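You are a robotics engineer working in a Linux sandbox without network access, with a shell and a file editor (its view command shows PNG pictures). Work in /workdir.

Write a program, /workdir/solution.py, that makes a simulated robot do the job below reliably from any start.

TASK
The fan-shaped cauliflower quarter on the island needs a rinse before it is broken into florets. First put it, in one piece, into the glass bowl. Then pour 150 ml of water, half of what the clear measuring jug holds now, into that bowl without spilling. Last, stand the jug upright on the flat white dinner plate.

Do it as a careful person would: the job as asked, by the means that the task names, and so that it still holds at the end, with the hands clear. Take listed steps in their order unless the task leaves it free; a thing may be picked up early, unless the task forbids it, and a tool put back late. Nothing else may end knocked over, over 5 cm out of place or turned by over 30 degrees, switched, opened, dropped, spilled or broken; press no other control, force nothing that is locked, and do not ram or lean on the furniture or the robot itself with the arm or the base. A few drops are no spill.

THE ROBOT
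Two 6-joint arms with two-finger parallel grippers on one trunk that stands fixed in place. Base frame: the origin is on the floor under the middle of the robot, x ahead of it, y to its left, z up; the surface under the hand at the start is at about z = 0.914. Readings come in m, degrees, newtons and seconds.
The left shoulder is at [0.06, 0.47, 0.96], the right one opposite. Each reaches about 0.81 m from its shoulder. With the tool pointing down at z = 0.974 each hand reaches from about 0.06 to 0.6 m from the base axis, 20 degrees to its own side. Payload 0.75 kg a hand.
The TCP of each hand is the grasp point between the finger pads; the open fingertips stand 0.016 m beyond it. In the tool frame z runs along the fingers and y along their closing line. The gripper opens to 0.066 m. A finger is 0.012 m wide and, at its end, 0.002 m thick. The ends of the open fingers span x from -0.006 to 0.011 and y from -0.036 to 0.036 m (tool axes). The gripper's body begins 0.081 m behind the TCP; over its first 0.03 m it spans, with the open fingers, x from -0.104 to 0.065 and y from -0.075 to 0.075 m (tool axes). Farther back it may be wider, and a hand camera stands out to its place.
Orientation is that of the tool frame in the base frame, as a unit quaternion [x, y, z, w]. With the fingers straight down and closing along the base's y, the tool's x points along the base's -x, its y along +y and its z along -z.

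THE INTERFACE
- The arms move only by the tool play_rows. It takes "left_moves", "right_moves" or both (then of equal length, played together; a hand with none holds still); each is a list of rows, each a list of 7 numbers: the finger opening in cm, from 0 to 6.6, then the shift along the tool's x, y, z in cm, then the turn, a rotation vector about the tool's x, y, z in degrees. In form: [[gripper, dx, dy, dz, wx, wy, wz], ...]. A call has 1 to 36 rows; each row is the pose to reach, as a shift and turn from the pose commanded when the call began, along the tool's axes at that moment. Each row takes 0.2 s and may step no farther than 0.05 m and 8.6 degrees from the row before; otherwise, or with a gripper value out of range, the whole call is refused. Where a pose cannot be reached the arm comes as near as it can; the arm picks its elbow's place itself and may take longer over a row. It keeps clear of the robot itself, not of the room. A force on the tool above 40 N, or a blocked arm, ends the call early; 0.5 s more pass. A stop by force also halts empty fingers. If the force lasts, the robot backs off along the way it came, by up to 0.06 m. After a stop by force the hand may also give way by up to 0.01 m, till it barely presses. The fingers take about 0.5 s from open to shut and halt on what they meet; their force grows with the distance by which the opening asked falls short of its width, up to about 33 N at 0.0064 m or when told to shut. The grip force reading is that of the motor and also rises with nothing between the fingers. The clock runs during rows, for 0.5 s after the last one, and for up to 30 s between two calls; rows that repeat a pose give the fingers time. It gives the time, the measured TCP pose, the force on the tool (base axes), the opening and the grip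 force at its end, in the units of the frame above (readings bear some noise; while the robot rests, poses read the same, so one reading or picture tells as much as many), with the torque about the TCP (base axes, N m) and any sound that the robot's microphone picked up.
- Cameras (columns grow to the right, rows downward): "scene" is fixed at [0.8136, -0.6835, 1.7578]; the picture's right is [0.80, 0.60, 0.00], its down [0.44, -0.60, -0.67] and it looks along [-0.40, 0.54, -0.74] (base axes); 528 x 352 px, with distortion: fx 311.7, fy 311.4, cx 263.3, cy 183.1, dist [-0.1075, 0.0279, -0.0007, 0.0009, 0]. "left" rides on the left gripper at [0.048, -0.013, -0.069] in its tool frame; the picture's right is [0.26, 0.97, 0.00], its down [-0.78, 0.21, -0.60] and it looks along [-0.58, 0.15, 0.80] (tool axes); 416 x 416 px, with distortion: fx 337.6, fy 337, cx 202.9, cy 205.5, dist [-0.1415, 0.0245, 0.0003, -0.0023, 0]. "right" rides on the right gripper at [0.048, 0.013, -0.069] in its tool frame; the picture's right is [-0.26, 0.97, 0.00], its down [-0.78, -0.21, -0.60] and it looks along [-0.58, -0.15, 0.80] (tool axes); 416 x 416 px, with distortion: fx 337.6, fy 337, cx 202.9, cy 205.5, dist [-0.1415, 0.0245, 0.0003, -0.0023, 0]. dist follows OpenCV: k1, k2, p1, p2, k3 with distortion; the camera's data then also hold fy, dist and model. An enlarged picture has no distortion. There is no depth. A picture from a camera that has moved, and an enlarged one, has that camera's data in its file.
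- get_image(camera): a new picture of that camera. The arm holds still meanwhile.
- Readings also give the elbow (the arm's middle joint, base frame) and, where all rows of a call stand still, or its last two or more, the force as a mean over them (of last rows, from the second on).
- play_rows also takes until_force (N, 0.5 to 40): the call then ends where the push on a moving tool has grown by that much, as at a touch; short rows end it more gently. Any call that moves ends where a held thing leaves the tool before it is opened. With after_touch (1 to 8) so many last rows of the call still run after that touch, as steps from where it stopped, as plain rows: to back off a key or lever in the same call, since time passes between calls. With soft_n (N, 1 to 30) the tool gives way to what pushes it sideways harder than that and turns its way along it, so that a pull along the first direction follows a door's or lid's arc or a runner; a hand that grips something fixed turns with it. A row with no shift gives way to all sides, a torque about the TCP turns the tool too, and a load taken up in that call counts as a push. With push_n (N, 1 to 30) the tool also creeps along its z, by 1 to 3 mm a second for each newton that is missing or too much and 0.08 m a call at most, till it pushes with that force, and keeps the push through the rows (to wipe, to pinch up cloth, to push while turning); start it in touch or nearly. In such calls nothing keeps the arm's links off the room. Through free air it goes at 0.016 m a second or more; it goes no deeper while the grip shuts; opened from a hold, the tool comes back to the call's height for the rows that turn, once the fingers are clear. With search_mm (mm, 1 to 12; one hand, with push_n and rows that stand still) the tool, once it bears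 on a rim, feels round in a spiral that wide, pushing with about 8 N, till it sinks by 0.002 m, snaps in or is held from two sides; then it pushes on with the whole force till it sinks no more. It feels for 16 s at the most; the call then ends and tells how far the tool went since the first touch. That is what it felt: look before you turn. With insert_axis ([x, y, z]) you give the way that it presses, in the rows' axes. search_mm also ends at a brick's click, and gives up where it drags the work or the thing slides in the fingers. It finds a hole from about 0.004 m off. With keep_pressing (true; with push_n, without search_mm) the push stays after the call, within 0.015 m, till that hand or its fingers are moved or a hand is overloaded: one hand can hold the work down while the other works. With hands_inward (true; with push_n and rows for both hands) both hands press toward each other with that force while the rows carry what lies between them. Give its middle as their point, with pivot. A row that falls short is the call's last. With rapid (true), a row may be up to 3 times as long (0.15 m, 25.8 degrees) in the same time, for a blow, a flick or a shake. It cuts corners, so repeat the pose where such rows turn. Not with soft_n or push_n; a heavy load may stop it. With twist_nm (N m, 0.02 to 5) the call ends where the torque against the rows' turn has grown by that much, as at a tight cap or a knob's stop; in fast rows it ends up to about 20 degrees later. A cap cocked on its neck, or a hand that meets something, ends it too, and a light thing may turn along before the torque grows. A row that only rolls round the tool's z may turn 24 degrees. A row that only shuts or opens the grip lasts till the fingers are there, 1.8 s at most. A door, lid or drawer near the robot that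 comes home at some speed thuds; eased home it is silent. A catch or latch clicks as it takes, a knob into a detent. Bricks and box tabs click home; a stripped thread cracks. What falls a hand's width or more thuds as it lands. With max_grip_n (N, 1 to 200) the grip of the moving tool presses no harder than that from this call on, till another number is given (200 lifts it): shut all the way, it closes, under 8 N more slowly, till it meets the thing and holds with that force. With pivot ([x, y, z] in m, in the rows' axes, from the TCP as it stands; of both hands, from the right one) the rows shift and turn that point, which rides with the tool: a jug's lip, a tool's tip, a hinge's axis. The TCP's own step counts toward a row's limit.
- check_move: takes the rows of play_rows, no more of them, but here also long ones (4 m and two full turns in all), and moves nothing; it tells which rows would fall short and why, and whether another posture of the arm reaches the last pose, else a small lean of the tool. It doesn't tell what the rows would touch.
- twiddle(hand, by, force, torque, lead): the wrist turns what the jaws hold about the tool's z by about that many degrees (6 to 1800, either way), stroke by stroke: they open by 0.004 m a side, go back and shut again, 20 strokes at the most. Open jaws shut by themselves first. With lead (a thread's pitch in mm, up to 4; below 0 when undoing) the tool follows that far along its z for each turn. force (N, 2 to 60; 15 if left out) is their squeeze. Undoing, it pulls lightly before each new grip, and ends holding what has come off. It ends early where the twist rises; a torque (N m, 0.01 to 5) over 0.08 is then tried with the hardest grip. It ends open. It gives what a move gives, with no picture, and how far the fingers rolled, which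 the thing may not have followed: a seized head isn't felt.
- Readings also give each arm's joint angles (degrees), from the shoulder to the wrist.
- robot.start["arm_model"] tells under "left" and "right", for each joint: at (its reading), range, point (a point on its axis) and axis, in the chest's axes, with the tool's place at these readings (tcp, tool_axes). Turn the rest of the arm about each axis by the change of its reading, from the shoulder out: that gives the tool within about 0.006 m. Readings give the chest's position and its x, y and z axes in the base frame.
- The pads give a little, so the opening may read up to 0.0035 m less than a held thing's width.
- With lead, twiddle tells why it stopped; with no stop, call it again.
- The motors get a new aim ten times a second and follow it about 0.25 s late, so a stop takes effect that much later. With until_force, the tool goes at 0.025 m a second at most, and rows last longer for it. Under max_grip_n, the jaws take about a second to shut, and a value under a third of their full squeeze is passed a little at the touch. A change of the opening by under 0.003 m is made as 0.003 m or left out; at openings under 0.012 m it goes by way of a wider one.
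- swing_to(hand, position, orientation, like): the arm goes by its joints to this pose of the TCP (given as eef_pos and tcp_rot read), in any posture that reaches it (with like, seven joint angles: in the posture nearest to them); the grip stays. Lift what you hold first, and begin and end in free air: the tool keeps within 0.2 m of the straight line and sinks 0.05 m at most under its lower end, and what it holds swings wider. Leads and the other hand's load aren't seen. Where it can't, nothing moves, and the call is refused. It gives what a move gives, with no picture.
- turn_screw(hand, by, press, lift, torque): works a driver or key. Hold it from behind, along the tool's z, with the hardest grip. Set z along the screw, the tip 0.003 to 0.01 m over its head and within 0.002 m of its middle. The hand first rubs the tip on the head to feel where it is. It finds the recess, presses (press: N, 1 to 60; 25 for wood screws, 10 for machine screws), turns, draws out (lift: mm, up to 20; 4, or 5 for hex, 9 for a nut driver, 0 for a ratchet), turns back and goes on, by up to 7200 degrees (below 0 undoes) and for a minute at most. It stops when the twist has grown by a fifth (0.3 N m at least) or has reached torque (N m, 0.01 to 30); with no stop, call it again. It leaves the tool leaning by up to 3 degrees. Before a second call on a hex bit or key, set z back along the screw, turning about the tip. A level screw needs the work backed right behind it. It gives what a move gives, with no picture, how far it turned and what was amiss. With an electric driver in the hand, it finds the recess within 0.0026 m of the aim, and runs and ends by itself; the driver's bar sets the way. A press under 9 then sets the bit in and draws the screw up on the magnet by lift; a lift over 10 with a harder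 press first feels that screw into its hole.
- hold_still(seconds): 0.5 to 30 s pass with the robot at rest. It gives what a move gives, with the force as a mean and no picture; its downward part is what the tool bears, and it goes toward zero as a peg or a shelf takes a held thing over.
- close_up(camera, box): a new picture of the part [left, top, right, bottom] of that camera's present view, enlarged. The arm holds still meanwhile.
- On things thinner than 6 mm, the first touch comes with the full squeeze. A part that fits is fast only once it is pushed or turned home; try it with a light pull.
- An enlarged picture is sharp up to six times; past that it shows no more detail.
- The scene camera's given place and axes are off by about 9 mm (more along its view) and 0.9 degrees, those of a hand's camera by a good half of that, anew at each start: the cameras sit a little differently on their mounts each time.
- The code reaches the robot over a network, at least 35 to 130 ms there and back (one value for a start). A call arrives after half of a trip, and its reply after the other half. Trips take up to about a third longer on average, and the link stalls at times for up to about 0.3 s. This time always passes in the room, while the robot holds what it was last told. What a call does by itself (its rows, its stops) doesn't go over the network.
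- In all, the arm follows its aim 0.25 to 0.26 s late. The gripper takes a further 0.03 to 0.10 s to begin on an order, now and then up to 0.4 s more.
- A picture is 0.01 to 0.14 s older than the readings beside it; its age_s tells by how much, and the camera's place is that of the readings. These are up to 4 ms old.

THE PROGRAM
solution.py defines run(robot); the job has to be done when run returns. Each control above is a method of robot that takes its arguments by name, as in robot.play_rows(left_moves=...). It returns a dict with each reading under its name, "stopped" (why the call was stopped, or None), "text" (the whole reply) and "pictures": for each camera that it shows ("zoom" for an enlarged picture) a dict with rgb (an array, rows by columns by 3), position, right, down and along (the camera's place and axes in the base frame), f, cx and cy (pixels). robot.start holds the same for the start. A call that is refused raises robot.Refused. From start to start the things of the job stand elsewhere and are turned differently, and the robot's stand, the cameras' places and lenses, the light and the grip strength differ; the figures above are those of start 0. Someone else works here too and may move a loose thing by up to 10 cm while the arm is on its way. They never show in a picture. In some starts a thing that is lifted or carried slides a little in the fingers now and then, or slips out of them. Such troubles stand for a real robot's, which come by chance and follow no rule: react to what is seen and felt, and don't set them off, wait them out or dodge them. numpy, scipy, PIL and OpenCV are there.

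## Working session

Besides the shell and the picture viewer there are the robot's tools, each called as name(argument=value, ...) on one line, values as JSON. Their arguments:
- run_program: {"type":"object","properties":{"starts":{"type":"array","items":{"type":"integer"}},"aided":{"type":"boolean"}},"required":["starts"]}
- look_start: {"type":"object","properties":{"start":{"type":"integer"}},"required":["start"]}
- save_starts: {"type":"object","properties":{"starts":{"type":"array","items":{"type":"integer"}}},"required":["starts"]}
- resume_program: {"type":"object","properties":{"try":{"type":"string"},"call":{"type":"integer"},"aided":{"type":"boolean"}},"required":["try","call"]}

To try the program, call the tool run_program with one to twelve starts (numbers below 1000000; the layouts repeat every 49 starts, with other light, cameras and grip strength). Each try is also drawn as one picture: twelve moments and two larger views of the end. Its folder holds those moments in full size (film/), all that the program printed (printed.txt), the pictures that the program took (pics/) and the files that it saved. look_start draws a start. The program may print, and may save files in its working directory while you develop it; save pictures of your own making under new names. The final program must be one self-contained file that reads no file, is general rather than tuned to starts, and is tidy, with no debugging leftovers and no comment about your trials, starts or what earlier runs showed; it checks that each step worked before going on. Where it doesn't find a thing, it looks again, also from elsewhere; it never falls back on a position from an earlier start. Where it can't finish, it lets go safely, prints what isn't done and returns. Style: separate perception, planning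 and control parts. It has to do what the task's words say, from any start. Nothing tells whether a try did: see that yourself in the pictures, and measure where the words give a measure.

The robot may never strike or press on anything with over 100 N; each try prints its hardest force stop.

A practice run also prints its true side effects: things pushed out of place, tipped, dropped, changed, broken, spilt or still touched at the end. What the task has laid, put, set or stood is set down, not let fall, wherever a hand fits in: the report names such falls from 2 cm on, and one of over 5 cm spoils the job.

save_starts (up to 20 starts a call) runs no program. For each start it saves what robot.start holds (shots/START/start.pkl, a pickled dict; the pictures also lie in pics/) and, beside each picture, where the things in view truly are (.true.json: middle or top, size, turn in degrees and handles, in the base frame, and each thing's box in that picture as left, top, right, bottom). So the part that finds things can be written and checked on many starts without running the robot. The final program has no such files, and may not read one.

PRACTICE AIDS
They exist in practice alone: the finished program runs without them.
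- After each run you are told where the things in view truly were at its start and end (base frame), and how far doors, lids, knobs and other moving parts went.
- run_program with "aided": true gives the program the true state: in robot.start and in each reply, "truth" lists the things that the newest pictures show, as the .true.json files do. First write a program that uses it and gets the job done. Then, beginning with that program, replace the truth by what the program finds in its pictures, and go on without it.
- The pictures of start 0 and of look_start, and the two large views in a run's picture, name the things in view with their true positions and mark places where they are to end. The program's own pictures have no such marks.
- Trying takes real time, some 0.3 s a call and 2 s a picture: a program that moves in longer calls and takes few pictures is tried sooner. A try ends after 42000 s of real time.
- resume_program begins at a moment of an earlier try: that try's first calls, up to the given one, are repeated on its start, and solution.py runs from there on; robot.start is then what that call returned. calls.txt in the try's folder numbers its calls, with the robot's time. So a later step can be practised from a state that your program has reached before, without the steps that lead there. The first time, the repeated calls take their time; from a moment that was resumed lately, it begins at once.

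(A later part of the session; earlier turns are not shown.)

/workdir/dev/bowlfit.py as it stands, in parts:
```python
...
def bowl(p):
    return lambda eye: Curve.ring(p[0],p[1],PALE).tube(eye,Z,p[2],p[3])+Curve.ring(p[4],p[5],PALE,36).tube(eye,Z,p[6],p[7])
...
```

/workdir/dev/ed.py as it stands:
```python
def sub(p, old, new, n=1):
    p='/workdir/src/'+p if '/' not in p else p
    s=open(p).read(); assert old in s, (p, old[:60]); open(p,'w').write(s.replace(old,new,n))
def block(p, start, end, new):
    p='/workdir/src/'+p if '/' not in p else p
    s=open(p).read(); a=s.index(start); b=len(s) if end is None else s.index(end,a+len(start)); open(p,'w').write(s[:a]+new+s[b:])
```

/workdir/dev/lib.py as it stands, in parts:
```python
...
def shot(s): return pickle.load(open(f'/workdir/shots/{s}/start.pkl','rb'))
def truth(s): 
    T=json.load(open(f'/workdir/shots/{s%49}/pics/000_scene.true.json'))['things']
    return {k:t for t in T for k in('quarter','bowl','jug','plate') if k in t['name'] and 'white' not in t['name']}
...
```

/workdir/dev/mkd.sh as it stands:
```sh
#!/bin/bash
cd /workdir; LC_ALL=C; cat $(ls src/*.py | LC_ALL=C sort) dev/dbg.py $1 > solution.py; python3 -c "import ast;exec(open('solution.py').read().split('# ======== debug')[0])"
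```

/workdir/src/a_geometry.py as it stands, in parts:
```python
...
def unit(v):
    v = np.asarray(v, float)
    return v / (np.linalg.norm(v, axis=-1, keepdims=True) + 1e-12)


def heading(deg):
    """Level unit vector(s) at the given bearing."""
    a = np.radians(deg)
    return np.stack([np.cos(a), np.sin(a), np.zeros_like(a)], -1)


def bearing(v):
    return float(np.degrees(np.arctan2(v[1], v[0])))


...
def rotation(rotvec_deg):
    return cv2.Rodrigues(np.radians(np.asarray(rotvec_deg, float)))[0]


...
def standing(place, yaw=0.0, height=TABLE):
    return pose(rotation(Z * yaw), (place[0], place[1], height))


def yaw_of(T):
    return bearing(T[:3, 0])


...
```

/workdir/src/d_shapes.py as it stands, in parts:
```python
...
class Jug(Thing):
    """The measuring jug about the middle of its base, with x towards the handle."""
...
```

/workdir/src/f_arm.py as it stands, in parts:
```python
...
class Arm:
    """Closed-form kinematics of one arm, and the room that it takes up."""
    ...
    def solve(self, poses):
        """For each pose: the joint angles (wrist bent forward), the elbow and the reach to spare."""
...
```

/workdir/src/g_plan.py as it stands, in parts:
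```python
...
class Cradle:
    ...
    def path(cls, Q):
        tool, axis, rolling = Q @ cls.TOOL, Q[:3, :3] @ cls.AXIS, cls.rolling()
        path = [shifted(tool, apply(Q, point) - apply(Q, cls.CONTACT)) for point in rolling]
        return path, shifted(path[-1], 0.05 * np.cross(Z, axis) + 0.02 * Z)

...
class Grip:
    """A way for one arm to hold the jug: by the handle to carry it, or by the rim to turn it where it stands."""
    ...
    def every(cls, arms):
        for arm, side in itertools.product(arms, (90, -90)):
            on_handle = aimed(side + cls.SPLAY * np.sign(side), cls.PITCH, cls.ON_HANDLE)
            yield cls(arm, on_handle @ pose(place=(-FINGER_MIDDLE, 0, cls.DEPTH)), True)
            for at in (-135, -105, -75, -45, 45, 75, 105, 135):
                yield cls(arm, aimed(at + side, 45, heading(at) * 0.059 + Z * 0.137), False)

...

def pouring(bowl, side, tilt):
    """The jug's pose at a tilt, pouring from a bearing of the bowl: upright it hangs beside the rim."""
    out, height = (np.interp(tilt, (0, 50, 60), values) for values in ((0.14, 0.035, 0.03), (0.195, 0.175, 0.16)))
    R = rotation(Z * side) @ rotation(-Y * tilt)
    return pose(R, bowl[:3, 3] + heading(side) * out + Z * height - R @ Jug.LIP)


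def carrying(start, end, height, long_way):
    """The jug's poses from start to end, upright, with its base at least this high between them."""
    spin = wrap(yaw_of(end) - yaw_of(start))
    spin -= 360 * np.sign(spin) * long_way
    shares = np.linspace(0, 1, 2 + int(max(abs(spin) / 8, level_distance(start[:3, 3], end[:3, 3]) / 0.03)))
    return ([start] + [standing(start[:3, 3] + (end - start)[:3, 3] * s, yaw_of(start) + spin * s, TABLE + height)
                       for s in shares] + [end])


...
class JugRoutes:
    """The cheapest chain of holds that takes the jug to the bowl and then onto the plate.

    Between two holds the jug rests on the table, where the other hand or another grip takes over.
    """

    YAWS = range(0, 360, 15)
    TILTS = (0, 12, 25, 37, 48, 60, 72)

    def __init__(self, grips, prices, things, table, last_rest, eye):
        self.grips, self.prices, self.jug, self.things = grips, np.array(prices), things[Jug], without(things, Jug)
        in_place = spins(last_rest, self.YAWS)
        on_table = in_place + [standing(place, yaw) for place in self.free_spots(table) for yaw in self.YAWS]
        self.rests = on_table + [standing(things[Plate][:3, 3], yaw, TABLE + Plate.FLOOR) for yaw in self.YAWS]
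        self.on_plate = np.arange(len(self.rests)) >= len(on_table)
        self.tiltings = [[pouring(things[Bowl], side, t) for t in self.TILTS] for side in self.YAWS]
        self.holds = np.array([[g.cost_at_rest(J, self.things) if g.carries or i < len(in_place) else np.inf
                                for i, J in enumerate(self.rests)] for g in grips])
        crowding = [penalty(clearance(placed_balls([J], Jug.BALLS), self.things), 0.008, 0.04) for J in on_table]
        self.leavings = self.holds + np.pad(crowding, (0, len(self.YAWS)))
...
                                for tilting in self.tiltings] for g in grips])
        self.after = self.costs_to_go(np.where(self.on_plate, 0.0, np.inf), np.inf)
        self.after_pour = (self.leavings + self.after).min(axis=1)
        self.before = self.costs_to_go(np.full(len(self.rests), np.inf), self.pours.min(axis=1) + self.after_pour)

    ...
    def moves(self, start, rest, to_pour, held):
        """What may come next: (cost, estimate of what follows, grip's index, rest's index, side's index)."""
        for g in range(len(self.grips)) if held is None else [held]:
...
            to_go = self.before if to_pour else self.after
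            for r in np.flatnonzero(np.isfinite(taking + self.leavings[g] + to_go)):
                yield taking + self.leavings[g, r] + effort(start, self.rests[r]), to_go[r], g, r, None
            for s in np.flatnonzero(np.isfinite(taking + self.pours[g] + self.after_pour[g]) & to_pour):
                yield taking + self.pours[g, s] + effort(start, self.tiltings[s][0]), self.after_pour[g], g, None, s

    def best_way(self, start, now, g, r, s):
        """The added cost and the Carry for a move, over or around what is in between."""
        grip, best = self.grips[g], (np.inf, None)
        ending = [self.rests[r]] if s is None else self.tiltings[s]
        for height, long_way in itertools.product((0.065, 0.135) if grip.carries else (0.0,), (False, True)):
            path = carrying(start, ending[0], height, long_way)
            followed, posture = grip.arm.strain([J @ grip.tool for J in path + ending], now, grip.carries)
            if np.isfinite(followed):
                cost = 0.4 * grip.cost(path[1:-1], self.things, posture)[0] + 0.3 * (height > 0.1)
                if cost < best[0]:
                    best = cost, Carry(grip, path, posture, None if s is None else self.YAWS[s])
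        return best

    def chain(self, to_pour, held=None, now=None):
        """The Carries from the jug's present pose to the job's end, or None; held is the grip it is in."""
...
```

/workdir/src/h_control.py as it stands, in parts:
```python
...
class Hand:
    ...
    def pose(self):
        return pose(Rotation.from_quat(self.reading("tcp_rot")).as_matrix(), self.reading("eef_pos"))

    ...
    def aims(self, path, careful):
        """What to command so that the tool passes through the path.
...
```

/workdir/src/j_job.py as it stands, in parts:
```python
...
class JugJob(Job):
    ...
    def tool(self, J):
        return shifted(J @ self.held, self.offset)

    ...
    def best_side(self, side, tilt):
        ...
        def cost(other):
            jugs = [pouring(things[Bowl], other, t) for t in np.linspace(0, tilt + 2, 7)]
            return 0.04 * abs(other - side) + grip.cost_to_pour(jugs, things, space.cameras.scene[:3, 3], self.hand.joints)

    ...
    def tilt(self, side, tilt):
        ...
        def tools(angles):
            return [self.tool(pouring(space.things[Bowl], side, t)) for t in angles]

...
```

resume_program(try="028_start6", call=26, aided=true)

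```text
start 6: the program ran to its end; ended at 83 s after 18 calls; force stops 8, the hardest at 40 N; side effects: jug is still touched; jug does not stay where it was left; picture: runs/030_start6/film.png
truly, at the start (base frame, m): cored cauliflower quarter middle [0.556, 0.331, 0.976], turned -90.0 degrees; glass bowl middle [0.509, 0.165, 0.961], turned -90.0 degrees; measuring jug middle [0.508, -0.071, 0.986], turned -170.0 degrees; dinner plate middle [0.46, -0.32, 0.926], turned -90.0 degrees; cauliflower floret middle [0.53, 0.381, 0.968], turned -90.0 degrees; cauliflower floret middle [0.515, 0.356, 0.947], turned -90.0 degrees; cauliflower floret middle [0.519, 0.316, 0.943], turned -90.0 degrees; cauliflower floret middle [0.56, 0.366, 0.947], turned -90.0 degrees; cauliflower floret middle [0.537, 0.297, 0.954], turned -90.0 degrees; cauliflower floret middle [0.575, 0.329, 0.942], turned -90.0 degrees; cauliflower floret middle [0.585, 0.313, 0.968], turned -90.0 degrees
truly, at the end (base frame, m): cored cauliflower quarter middle [0.556, 0.331, 0.976], turned -90.0 degrees; glass bowl middle [0.509, 0.165, 0.961], turned -90.0 degrees; measuring jug middle [0.52, -0.106, 1.048], turned -164.0 degrees; dinner plate middle [0.46, -0.32, 0.926], turned -90.0 degrees; round chopping block middle [0.85, -0.201, 0.953], turned -90.0 degrees; pale leaf rib middle [0.882, -0.143, 0.998], turned -90.0 degrees
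0.06 ok [ 51.  17.  80.  38.  32. -49.] [ 8. -8. -7.] [0, 0, 1] [105] 38.4 0.0097
-0.03 ok [ 52.  39.  44.  26.  43. -35.] [-2.  0. -0.] [0, -1, 1] [25] 59.0 0.0097
8 row 11 (left hand): the force on the tool passed its limit 
9 row 7 (left hand): the force on the tool passed its limit a
10 row 8 (left hand): the force on the tool passed its limit a
11 row 6 (left hand): the force on the tool passed its limit a
0.06 stopped in row 6 ( [ 52.  39.  46.  27.  42. -36.] [ 4. -5.  1.] [0, 0, 0] [28] 67.5 0.0097
-0.042 ok [ 52.  44.  34.  24.  47. -32.] [-21.  27. -14.] [1, 0, -1] [14] 77.1 0.0097
15 row 3 (left hand): the force on the tool passed its limit a
16 row 5 (left hand): the force on the tool passed its limit a
17 row 7 (left hand): the force on the tool passed its limit a
18 row 4 (left hand): the force on the tool passed its limit a
0.1 stopped in row 4 ( [ 52.  44.  37.  27.  46. -33.] [ 4. -5.  2.] [0, 0, 0] [15] 82.9 0.0097
```

```bash
cd /workdir
cat > /tmp/b.py <<'E'
exec(open('/workdir/dev/lib.py').read())
st=shot(0); arms=[Arm(h,st) for h in('left','right')]; grips=list(Grip.every(arms)); print(arms[0].shoulder)
for s in (14,20,24,34,43,47,41):
    t=truth(s); q=t['quarter']['centre']; j=t['jug']
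    W={Bowl:standing(t['bowl']['centre']),Plate:standing(t['plate']['centre']),Block:standing((q[0]+.291,q[1]-.53)),Jug:standing(np.array(j['centre'])-.012*heading(j['yaw']),j['yaw'])}
    tab=np.float32([(q[0]-.235,q[1]+.12),(q[0]-.235,-1),(1.2,-1),(1.2,q[1]+.12)])
    R=JugRoutes(grips,[g.price for g in grips],W,tab,W[Jug],np.array(shot(s)['pictures']['scene']['position'])); C=R.chain(True)
    print(s,{k.__name__:T[:2,3].round(2).tolist() for k,T in W.items()},j['yaw'])
    for c in C or []:
        sp=lambda P:(c.grip.arm.solve([J@c.grip.tool for J in P])[2]*1000).round()
        print('   ',c.grip.arm.side,c.grip.carries,round(bearing(c.grip.tool[:3,2])),c.side,c.path[-1][:3,3].round(2),round(yaw_of(c.path[-1])),sp(c.path[:2]),sp(c.path).min(),'' if c.side is None else sp([pouring(W[Bowl],c.side,t) for t in R.TILTS]))
    for g in range(len(grips)):
        if grips[g].carries: print('      ',grips[g].arm.side,round(bearing(grips[g].tool[:3,2])),[(R.YAWS[i],round(float(h),1)) for i,h in enumerate(R.holds[g,:24]) if h<4])
E
python3 /tmp/b.py
```

```text
[0.06 0.47 0.96]
14 {'Bowl': [0.65, 0.16], 'Plate': [0.51, -0.32], 'Block': [0.9, -0.2], 'Jug': [0.47, -0.06]} -87.0
    right False -165 None [ 0.47 -0.06  0.91] -162 [75. 75.] 75.0 
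    left True 96 225 [0.5  0.   0.97] -135 [113.  89.] 76.0 [81. 76. 68. 57. 45. 38. 25.]
    left True 96 None [ 0.46 -0.    0.91] -165 [81. 76.] 76.0 
    right True -96 None [ 0.51 -0.32  0.92] 180 [151. 125.] 125.0 
       left 96 [(225, 3.2), (240, 0.9), (255, 0.3), (270, 0.1), (285, 0.2), (300, 0.7), (315, 2.0)]
       left -96 [(135, 0.8), (150, 0.1), (165, 0.1), (180, 0.4), (195, 1.3)]
       right 96 [(0, 0.0), (15, 0.0), (30, 0.1), (45, 0.0), (60, 0.4), (75, 1.9), (315, 0.6), (330, 0.0), (345, 0.0)]
       right -96 [(195, 1.1), (210, 0.1), (225, 0.0), (240, 0.2), (255, 0.0), (270, 0.0), (285, 0.0), (300, 0.1), (315, 1.7)]
20 {'Bowl': [0.47, 0.04], 'Plate': [0.51, -0.42], 'Block': [0.9, -0.3], 'Jug': [0.53, -0.19]} 99.0
    right False -135 None [ 0.53 -0.19  0.91] 159 [100. 100.] 100.0 
    right True -96 165 [0.26 0.1  0.97] 165 [236. 163.] 90.0 [131. 120. 104.  85.  66.  53.  35.]
    right True -96 None [ 0.51 -0.42  0.92] 165 [131. 125.] 125.0 
       left 96 []
       left -96 []
       right 96 [(105, 1.9), (120, 0.0), (135, 0.0), (150, 0.0), (165, 0.0), (180, 0.1), (195, 0.1), (210, 0.0), (225, 0.1), (240, 1.3)]
       right -96 [(30, 0.6), (45, 0.1), (60, 0.0), (75, 0.0), (90, 0.0), (105, 0.0), (120, 1.7)]
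24 {'Bowl': [0.64, 0.25], 'Plate': [0.51, -0.22], 'Block': [0.9, -0.1], 'Jug': [0.55, 0.03]} -151.0
    left True 96 225 [0.49 0.1  0.97] -135 [122.  98.] 98.0 [160. 148. 131. 112.  91.  77.  59.]
    left True 96 None [0.46 0.02 0.91] -165 [160. 154.] 154.0 
    right True -96 None [ 0.51 -0.22  0.92] -165 [142. 116.] 116.0 
       left 96 [(0, 0.2), (15, 0.5), (30, 1.7), (315, 1.2), (330, 0.1), (345, 0.1)]
       left -96 [(240, 0.5), (255, 0.3), (270, 1.1)]
       right 96 [(45, 1.5), (60, 0.7), (75, 0.5), (90, 0.8), (105, 1.8)]
       right -96 [(0, 3.0), (285, 2.1), (300, 0.9), (315, 0.5), (330, 0.6), (345, 1.3)]
34 {'Bowl': [0.45, 0.2], 'Plate': [0.37, -0.28], 'Block': [0.8, -0.15], 'Jug': [0.47, -0.0]} -4.0
    right False 45 None [ 0.47 -0.    0.91] -49 [77. 77.] 59.0 
    right True 96 None [ 0.37 -0.    0.91] -120 [140. 115.] 90.0 
    left True 96 225 [0.3  0.04 0.97] -135 [88. 66.] 66.0 [171. 175. 179. 180. 178. 181. 175.]
    left True 96 None [ 0.37 -0.    0.91] -135 [171. 165.] 113.0 
    right True -96 None [ 0.37 -0.28  0.92] -165 [139. 114.] 114.0 
       left 96 [(210, 0.4), (225, 0.2), (240, 1.1)]
       left -96 []
       right 96 [(240, 1.1), (255, 0.1), (270, 0.0), (285, 0.0), (300, 0.1), (315, 0.1), (330, 0.7), (345, 2.4)]
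       right -96 [(150, 0.1), (165, 0.1), (180, 0.0), (195, 0.0), (210, 0.1), (225, 1.0)]
43 {'Bowl': [0.51, 0.16], 'Plate': [0.51, -0.27], 'Block': [0.9, -0.15], 'Jug': [0.59, -0.03]} -180.0
    right True -96 None [ 0.47 -0.06  0.91] -165 [90. 67.] 67.0 
    left True 96 225 [0.36 0.01 0.97] -135 [121.  96.] 96.0 [130. 133. 135. 135. 132. 134. 127.]
    left True 96 None [ 0.47 -0.06  0.91] -165 [130. 124.] 96.0 
    right True -96 None [ 0.51 -0.27  0.92] -165 [174. 147.] 147.0 
       left 96 []
       left -96 []
       right 96 [(60, 2.0), (75, 0.8), (90, 0.4), (105, 0.4), (120, 1.0), (135, 3.2)]
       right -96 [(0, 0.6), (15, 1.5), (330, 1.4), (345, 0.3)]
47 {'Bowl': [0.61, 0.22], 'Plate': [0.52, -0.31], 'Block': [0.95, -0.15], 'Jug': [0.5, -0.02]} 162.0
    left True 96 225 [0.46 0.06 0.97] -135 [100.  77.] 77.0 [148. 141. 130. 117. 101.  92.  77.]
    left True 96 None [ 0.5  -0.02  0.91] -168 [148. 142.] 106.0 
    right True -96 None [ 0.52 -0.31  0.92] 180 [136. 111.] 111.0 
       left 96 [(0, 0.8), (15, 0.1), (30, 0.1), (45, 0.2), (60, 0.7), (75, 2.3)]
       left -96 [(270, 0.6), (285, 0.2), (300, 0.4), (315, 1.5)]
       right 96 [(75, 0.9), (90, 0.1), (105, 0.0), (120, 0.0), (135, 0.1), (150, 0.1), (165, 0.8), (180, 2.9)]
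       right -96 [(0, 0.0), (15, 0.0), (30, 0.0), (45, 0.4), (60, 1.9), (315, 1.6), (330, 0.3), (345, 0.1)]
41 {'Bowl': [0.56, 0.16], 'Plate': [0.48, -0.34], 'Block': [0.9, -0.2], 'Jug': [0.56, -0.05]} 90.0
    right False -45 None [ 0.56 -0.05  0.91] 135 [46. 46.] 34.0 
    right True -96 None [ 0.48 -0.    0.91] -165 [105.  82.] 82.0 
    left True 96 225 [0.41 0.01 0.97] -135 [155. 129.] 119.0 [125. 124. 121. 116. 108. 106.  96.]
    left True 96 None [ 0.48 -0.    0.91] -165 [125. 119.] 119.0 
    right True -96 None [ 0.48 -0.34  0.92] 180 [139. 114.] 114.0 
       left 96 [(105, 1.7), (120, 1.8)]
       left -96 []
       right 96 [(135, 2.6), (150, 0.8), (165, 0.1), (180, 0.0), (195, 0.0), (210, 0.2), (225, 0.9), (240, 3.1)]
       right -96 [(45, 0.3), (60, 0.1), (75, 0.0), (90, 0.1), (105, 0.5), (120, 1.9)]
```

```bash
cd /workdir; cat > /tmp/e.py <<'E'
exec(open('/workdir/dev/ed.py').read())
block('g_plan.py','def pouring(','def carrying(','''def pouring(arm, bowl, side, tilts):
    """The jug's poses at these tilts, pouring from a bearing of the bowl: upright it hangs beside the rim.

    An arm that has far to reach pours into the nearer half of the bowl.
    """
    towards_arm, across = (arm.shoulder - bowl[:3, 3]) * (1, 1, 0), heading(side + 90)
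    target = bowl[:3, 3] + across * (across @ unit(towards_arm)) * np.interp(np.linalg.norm(towards_arm), (0.57, 0.65), (0, 0.03))
    poses = []
    for tilt in tilts:
        out, height = (np.interp(tilt, (0, 50, 60), values) for values in ((0.14, 0.035, 0.03), (0.195, 0.175, 0.16)))
        R = rotation(Z * side) @ rotation(-Y * tilt)
        poses.append(pose(R, target + heading(side) * out + Z * height - R @ Jug.LIP))
    return poses


''')
sub('g_plan.py','''        self.tiltings = [[pouring(things[Bowl], side, t) for t in self.TILTS] for side in self.YAWS]
''','''        self.tiltings = [[pouring(g.arm, things[Bowl], side, self.TILTS) for side in self.YAWS] for g in grips]
''')
sub('g_plan.py','''                                for tilting in self.tiltings] for g in grips])''','''                                for tilting in tiltings] for g, tiltings in zip(grips, self.tiltings)])''')
sub('g_plan.py','self.tiltings[s][0]','self.tiltings[g][s][0]')
sub('g_plan.py','else self.tiltings[s]','else self.tiltings[g][s]')
sub('g_plan.py','TILTS = (0, 12, 25, 37, 48, 60, 72)','TILTS = (0, 12, 25, 37, 48, 60, 71)')
sub('j_job.py','[pouring(things[Bowl], other, t) for t in np.linspace(0, tilt + 2, 7)]','pouring(grip.arm, things[Bowl], other, np.linspace(0, tilt + 2, 7))')
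sub('j_job.py','[self.tool(pouring(space.things[Bowl], side, t)) for t in angles]','[self.tool(J) for J in pouring(hand.arm, space.things[Bowl], side, angles)]')
sub('/workdir/dev/t_routes.py','[pouring(W[Bowl],c.side,t) for t in R.TILTS]','pouring(c.grip.arm,W[Bowl],c.side,R.TILTS)')
E
python3 /tmp/e.py; python3 dev/t_routes.py 0 | tr '|' '\n' | grep -E "\([0-7][0-9]\)|NONE" | tr '\n' '|'; dev/mkd.sh
```

```text
 4 3.3 rP-60(53) r-60(194) 1s | 5 3.8 r-120(109) rP165(48) r165(112) 1s | 10 6.1 rrim-39 r-120(74) lP-135(60) l-150(142) r-165(119) 1s | 11 2.5 rP165(47) r150(130) 1s | 12 5.0 rrim-50 rP-60(26) r-60(157) 1s | 14 5.9 rrim-162 lP-135(49) l-165(101) r180(125) 1s | 16 4.6 rrim-52 rP-45(31) r-45(100) 1s | 20 3.4 rrim159 rP165^(57) r165(149) 1s | 21 4.8 r-120(80) lP-135(61) l-150(145) r-165(129) 1s | 23 3.2 rP-60(46) r-60(138) 1s | 28 3.5 rP165(22) r165(108) 1s | 29 2.9 rP165(40) r165(86) 1s | 34 5.7 rrim-49 r-120(90) lP-135(66) l-135(113) r-165(114) 1s | 38 4.4 lrim-108 lP-120(64) l-168(115) r-165(118) 1s | 43 4.3 r-165(67) lP-135(96) l-165(96) r-165(147) 1s | 47 3.5 lP-135(77) l-168(106) r180(111) 1s |
```

```bash
cd /workdir && ls && wc -l src/*
```

```text
dev
pics
runs
shots
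solution.py
src
start0
view
  132 src/a_geometry.py
  246 src/c_edges.py
  216 src/d_shapes.py
  113 src/e_find.py
   49 src/ee_cameras.py
  176 src/f_arm.py
  314 src/g_plan.py
  179 src/h_control.py
  185 src/i_workspace.py
  427 src/j_job.py
 2037 total
```

```bash
cd /workdir && cat src/g_plan.py
```

```text
# ----------------------------------------------------------------------------
# Planning: how to handle the quarter
# ----------------------------------------------------------------------------

FINGER_MIDDLE, FINGERTIP = 0.0026, 0.016


def from_fingertips(T):
    """The tool pose that puts the point midway between the fingertips at T."""
    return T @ pose(place=(-FINGER_MIDDLE, 0, -FINGERTIP))


class Cradle:
    """Lifting the narrow end on two fingers rolls the quarter onto its broad end."""

    OPENING = 0.026
    AXIS, NARROW_END = heading(19), heading(109)
    CONTACT = 0.002 * AXIS + 0.058 * NARROW_END - 0.002 * Z
    TOOL = from_fingertips(aimed(-71, 30, CONTACT))
    ROLLS_BY = -0.04 * NARROW_END
    LOOKS = ((0, 0, -0.11), (0, 0, -0.055))

    @classmethod
    def tools(cls):
        return [(0.0, cls.TOOL)]

    @classmethod
    def path(cls, Q):
        tool, axis, rolling = Q @ cls.TOOL, Q[:3, :3] @ cls.AXIS, cls.rolling()
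        path = [shifted(tool, apply(Q, point) - apply(Q, cls.CONTACT)) for point in rolling]
        return path, shifted(path[-1], 0.05 * np.cross(Z, axis) + 0.02 * Z)

    @classmethod
    def rolling(cls):
        T = np.eye(4)
        floor = Quarter.POINTS[:, 2].min()
        for _ in range(17):
            yield apply(T, cls.CONTACT)
            points = apply(T, Quarter.POINTS)
            T = turned(T, 3 * cls.AXIS, points[points[:, 2] < points[:, 2].min() + 0.002].mean(axis=0))
            T = shifted(T, Z * (floor - apply(T, Quarter.POINTS)[:, 2].min()))


class Pinch:
    """The raised end of the propped quarter, between the coring cut and the underside."""

    OPENING, FORCE, WIDTHS = 0.056, 10.0, (0.022, 0.041)
    NORMAL = Quarter.NORMALS[2]
    END = unit(np.cross(NORMAL, heading(17.7)))
    ACROSS = np.cross(END, NORMAL)
    STRAIGHT = from_fingertips(frame(-END, 0.05 * ACROSS - NORMAL, 0.005 * ACROSS + 0.057 * END + 0.0145 * NORMAL))
    LOOKS = ((0.05, 0, -0.1), (0.02, 0, -0.055), (0, 0, -0.025))

    @classmethod
    def tools(cls):
        """The grips with their prices: swivelling about the closing line lengthens the arm's reach."""
        return [(abs(angle) / 40, turned(cls.STRAIGHT, cls.STRAIGHT[:3, 1] * angle, backed(cls.STRAIGHT, -0.011)[:3, 3]))
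                for angle in range(-48, 49, 8)]


def in_bowl(Q, bowl, above=0.0):
    """The quarter, turned as Q, where it lies deepest in the bowl without touching; raised by above."""
    points = Quarter.POINTS @ Q[:3, :3].T

    def height(aside):
        return np.max(np.interp(np.hypot(*(points[:, :2] + aside).T), *Bowl.INSIDE) - points[:, 2])

    aside = min(itertools.product(np.arange(-0.02, 0.021, 0.004), repeat=2), key=height)
    return pose(Q[:3, :3], bowl[:3, 3] + (*aside, height(aside) + above))


def way_into_bowl(arm, now, Q, held, things):
    """The cost and the poses of the held quarter from Q, up past the rim and over it to the bowl's floor."""
    top = Z * (TABLE + Bowl.SOLID[2] + Quarter.PROPPED_HEIGHT + 0.03)
    others = without(without(things, Bowl), Quarter)

    def cost(way):
        return tool_cost(arm, [T @ held for T in through(way, 0.03, 10)], others, now)[0]

    def rising_cost(way):
        balls = placed_balls(through(way[1:], 0.02, 10)[1:], np.insert(Quarter.POINTS, 3, 0, axis=1))
        return (cost(way) + min(penalty(clearance(balls, without(things, Quarter)), -0.01, 0.02), 3.0)
                + 3 * level_distance(way[0][:3, 3], way[-1][:3, 3]))

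    rising = min(([Q, shifted(Q, Z * 0.015), pose(Q[:3, :3], Q[:3, 3] * (1, 1, 0) + top + (*aside, 0))]
                  for aside in itertools.product(np.arange(-0.075, 0.076, 0.025), repeat=2)), key=rising_cost)
    ends = [in_bowl(T, things[Bowl]) for T in spins(Q, range(-90, 91, 10))]
    way = min((rising + [pose(end[:3, :3], end[:3, 3] * (1, 1, 0) + top), end] for end in ends),
              key=lambda way: cost(way) + 0.002 * gap(Q, way[-1])[1])
    return cost(way), way


# ----------------------------------------------------------------------------
# Planning: how to handle the jug
# ----------------------------------------------------------------------------


class Grip:
    """A way for one arm to hold the jug: by the handle to carry it, or by the rim to turn it where it stands."""

    ON_HANDLE = np.array([Jug.HANDLE, 0, 0.094])
    # Under the jug's weight, hand and jug hang lower than the readings say.
    DROOP = shifted(turned(np.eye(4), -6 * Y, ON_HANDLE), -0.004 * Z)

    # Behind their pads the fingers are hollow, so the opening tells by how much they reach too far past the handle.
    WIDTHS, TOO_DEEP = (0.003, 0.006, 0.0085, 0.0092), (0.024, 0.018, 0.013, 0.01)
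    PITCH, DEPTH, SPLAY = 30, -0.007, 6

    def __init__(self, arm, tool, carries):
        self.arm, self.tool, self.carries = arm, tool, carries
        self.opening = 0.028 if carries else 0.05
        self.price = 1.0 if carries else 1.3

    @classmethod
    def every(cls, arms):
        for arm, side in itertools.product(arms, (90, -90)):
            on_handle = aimed(side + cls.SPLAY * np.sign(side), cls.PITCH, cls.ON_HANDLE)
            yield cls(arm, on_handle @ pose(place=(-FINGER_MIDDLE, 0, cls.DEPTH)), True)
            for at in (-135, -105, -75, -45, 45, 75, 105, 135):
                yield cls(arm, aimed(at + side, 45, heading(at) * 0.059 + Z * 0.137), False)

    def cost(self, jugs, things, now=None):
        """The cost of moving the held jug along these poses, and the posture to begin in."""
        cost, posture = tool_cost(self.arm, [J @ self.tool for J in jugs], things, now, self.carries)
        if np.isfinite(cost):
            cost += penalty(clearance(placed_balls(jugs, Jug.BALLS), things), 0.0, 0.03)
        return cost, posture

    def away(self, tool, distance):
        """The tool drawn back from its hold: level from the handle, along its fingers from the rim."""
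        return shifted(tool, -distance * unit(tool[:3, 2] * (1, 1, not self.carries)))

    def cost_at_rest(self, J, things):
        """The cost of taking or leaving the jug where it stands at J."""
        tool = J @ self.tool
        path = [self.away(tool, 0.075), tool, shifted(tool, Z * 0.05)]
        return tool_cost(self.arm, path, things, None, self.carries)[0]

    def cost_to_pour(self, jugs, things, eye, now=None):
        """Like cost; the wrist also has to stay well bent, and the arm should not hide the jug from the eye."""
        cost, posture = self.cost(jugs, things, now)
        if np.isfinite(cost):
            tools = [J @ self.tool for J in jugs]
            cost += penalty(np.abs(self.arm.way(tools, posture)[:, 4]).min(), 8, 35)
            for J, balls in zip(jugs[::3], self.arm.balls(tools[::3])):
                middle = Jug.middle(J)
                sight = np.insert(middle + np.outer(np.linspace(0, 0.5, 15), unit(eye - middle)), 3, 0, axis=1)
                cost += 0.3 * min(penalty(separation(sight, balls), -0.02, 0.06), 1.5)
        return cost


def pouring(arm, bowl, side, tilts):
    """The jug's poses at these tilts, pouring from a bearing of the bowl: upright it hangs beside the rim.

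    An arm that has far to reach pours into the nearer half of the bowl.
    """
    towards_arm, across = (arm.shoulder - bowl[:3, 3]) * (1, 1, 0), heading(side + 90)
    target = bowl[:3, 3] + across * (across @ unit(towards_arm)) * np.interp(np.linalg.norm(towards_arm), (0.57, 0.65), (0, 0.03))
    poses = []
    for tilt in tilts:
        out, height = (np.interp(tilt, (0, 50, 60), values) for values in ((0.14, 0.035, 0.03), (0.195, 0.175, 0.16)))
        R = rotation(Z * side) @ rotation(-Y * tilt)
        poses.append(pose(R, target + heading(side) * out + Z * height - R @ Jug.LIP))
    return poses


def carrying(start, end, height, long_way):
    """The jug's poses from start to end, upright, with its base at least this high between them."""
    spin = wrap(yaw_of(end) - yaw_of(start))
    spin -= 360 * np.sign(spin) * long_way
    shares = np.linspace(0, 1, 2 + int(max(abs(spin) / 8, level_distance(start[:3, 3], end[:3, 3]) / 0.03)))
    return ([start] + [standing(start[:3, 3] + (end - start)[:3, 3] * s, yaw_of(start) + spin * s, TABLE + height)
                       for s in shares] + [end])


class Carry:
    """One hold on the jug: the grip, the jug's path, and the bowl's side if the path leads to the pour."""

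    def __init__(self, grip, path, posture, side):
        self.grip, self.path, self.posture, self.side = grip, path, posture, side


class JugRoutes:
    """The cheapest chain of holds that takes the jug to the bowl and then onto the plate.

    Between two holds the jug rests on the table, where the other hand or another grip takes over.
    """

    YAWS = range(0, 360, 15)
    TILTS = (0, 12, 25, 37, 48, 60, 71)

    def __init__(self, grips, prices, things, table, last_rest, eye):
        self.grips, self.prices, self.jug, self.things = grips, np.array(prices), things[Jug], without(things, Jug)
        in_place = spins(last_rest, self.YAWS)
        on_table = in_place + [standing(place, yaw) for place in self.free_spots(table) for yaw in self.YAWS]
        self.rests = on_table + [standing(things[Plate][:3, 3], yaw, TABLE + Plate.FLOOR) for yaw in self.YAWS]
        self.on_plate = np.arange(len(self.rests)) >= len(on_table)
        self.tiltings = [[pouring(g.arm, things[Bowl], side, self.TILTS) for side in self.YAWS] for g in grips]
        self.holds = np.array([[g.cost_at_rest(J, self.things) if g.carries or i < len(in_place) else np.inf
                                for i, J in enumerate(self.rests)] for g in grips])
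        crowding = [penalty(clearance(placed_balls([J], Jug.BALLS), self.things), 0.008, 0.04) for J in on_table]
        self.leavings = self.holds + np.pad(crowding, (0, len(self.YAWS)))
        self.pours = np.array([[g.cost_to_pour(tilting, self.things, eye) if g.carries else np.inf
                                for tilting in tiltings] for g, tiltings in zip(grips, self.tiltings)])
        self.after = self.costs_to_go(np.where(self.on_plate, 0.0, np.inf), np.inf)
        self.after_pour = (self.leavings + self.after).min(axis=1)
        self.before = self.costs_to_go(np.full(len(self.rests), np.inf), self.pours.min(axis=1) + self.after_pour)

    def free_spots(self, table):
        """Places between the bowl and the plate, well inside the table's edge, with room for the jug."""
        middle = (self.things[Bowl][:2, 3] + self.things[Plate][:2, 3]) / 2
        spots = [middle + shift for shift in itertools.product(np.arange(-0.16, 0.161, 0.04), repeat=2)]
        return [p for p in spots if cv2.pointPolygonTest(table, tuple(p), True) > 0.07
                and clearance([(*p, TABLE + z, 0.06) for z in (0.02, 0.1)], self.things) > 0.02]

    def costs_to_go(self, costs, finishing):
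        """For each rest, the least cost to the job's end if all ways between rests were free."""
        for _ in range(4):
            onward = np.minimum((self.leavings + costs).min(axis=1), finishing)
            via = (self.holds + (self.prices + onward)[:, None]).min(axis=0)
            costs = np.where(self.on_plate, costs, np.minimum(costs, via))
        return costs

    def moves(self, start, rest, to_pour, held):
        """What may come next: (cost, estimate of what follows, grip's index, rest's index, side's index)."""
        for g in range(len(self.grips)) if held is None else [held]:
            taking = self.prices[g] + self.holds[g, rest] if held is None else 0
            to_go = self.before if to_pour else self.after
            for r in np.flatnonzero(np.isfinite(taking + self.leavings[g] + to_go)):
                yield taking + self.leavings[g, r] + effort(start, self.rests[r]), to_go[r], g, r, None
            for s in np.flatnonzero(np.isfinite(taking + self.pours[g] + self.after_pour[g]) & to_pour):
                yield taking + self.pours[g, s] + effort(start, self.tiltings[g][s][0]), self.after_pour[g], g, None, s

    def best_way(self, start, now, g, r, s):
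        """The added cost and the Carry for a move, over or around what is in between."""
        grip, best = self.grips[g], (np.inf, None)
        ending = [self.rests[r]] if s is None else self.tiltings[g][s]
        for height, long_way in itertools.product((0.065, 0.135) if grip.carries else (0.0,), (False, True)):
            path = carrying(start, ending[0], height, long_way)
            followed, posture = grip.arm.strain([J @ grip.tool for J in path + ending], now, grip.carries)
            if np.isfinite(followed):
                cost = 0.4 * grip.cost(path[1:-1], self.things, posture)[0] + 0.3 * (height > 0.1)
                if cost < best[0]:
                    best = cost, Carry(grip, path, posture, None if s is None else self.YAWS[s])
        return best

    def chain(self, to_pour, held=None, now=None):
        """The Carries from the jug's present pose to the job's end, or None; held is the grip it is in."""
        queue, order, visited = [], itertools.count(), set()

        def branch(spent, chain, start, rest, to_pour, held, now):
            for cost, to_go, *move in self.moves(start, rest, to_pour, held):
                heapq.heappush(queue, (spent + cost + 1.2 * to_go, next(order), spent + cost,
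                                       chain, start, now, to_pour, move, None))

        branch(0, [], self.jug, 0, to_pour, None if held is None else self.grips.index(held), now)
        for _ in range(1500):
            if not queue:
                break
            key, _, spent, chain, start, now, to_pour, (g, r, s), carry = heapq.heappop(queue)
            state = (r, to_pour) if s is None else (g, s, "pour")
            if state in visited:
                continue
            if carry is None:
                cost, carry = self.best_way(start, now, g, r, s)
                if carry:
                    heapq.heappush(queue, (key + cost, next(order), spent + cost,
                                           chain, start, now, to_pour, (g, r, s), carry))
                continue
            visited.add(state)
            if s is not None:
                posture = carry.grip.arm.way([J @ carry.grip.tool for J in carry.path], carry.posture)[-1]
                branch(spent, chain + [carry], carry.path[-1], None, False, g, posture)
            elif self.on_plate[r]:
                return chain + [carry]
            else:
                branch(spent, chain + [carry], self.rests[r], r, to_pour, None, None)
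        return None


def effort(start, end):
    return 0.3 * level_distance(start[:3, 3], end[:3, 3]) + 0.001 * abs(wrap(yaw_of(end) - yaw_of(start)))


class Dosing:
    """Tilts that pour the portion in a few helpings, each corrected by what the last one left."""

    # The jug keeps this many millilitres at this tilt, and so many fewer for each further degree.
    KEEPS, AT_TILT, PER_DEGREE = 220.0, 64.0, 15.0
    TOLERANCE = 8.0

    def __init__(self, volume):
        self.left, self.goal = volume, volume - PORTION
        self.tilt = None

    def start_over(self):
        """Forget the last tilt, as the jug is held in another way."""
        self.tilt = None

    def next_tilt(self, left):
        """The next tilt, given the millilitres left in the jug; None when enough is poured."""
        excess, flowed = left - self.goal, self.left - left > 12
        self.left = left
        if excess < self.TOLERANCE:
            return None
        if self.tilt is None:
            self.tilt = self.AT_TILT + (self.KEEPS - self.goal - 35) / self.PER_DEGREE
        elif flowed:
            self.tilt += min(excess, 0.5 * excess + 18) / self.PER_DEGREE
        else:
            self.tilt += np.clip(0.5 * excess / self.PER_DEGREE, 0.5, 3.0)
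        return self.tilt
```

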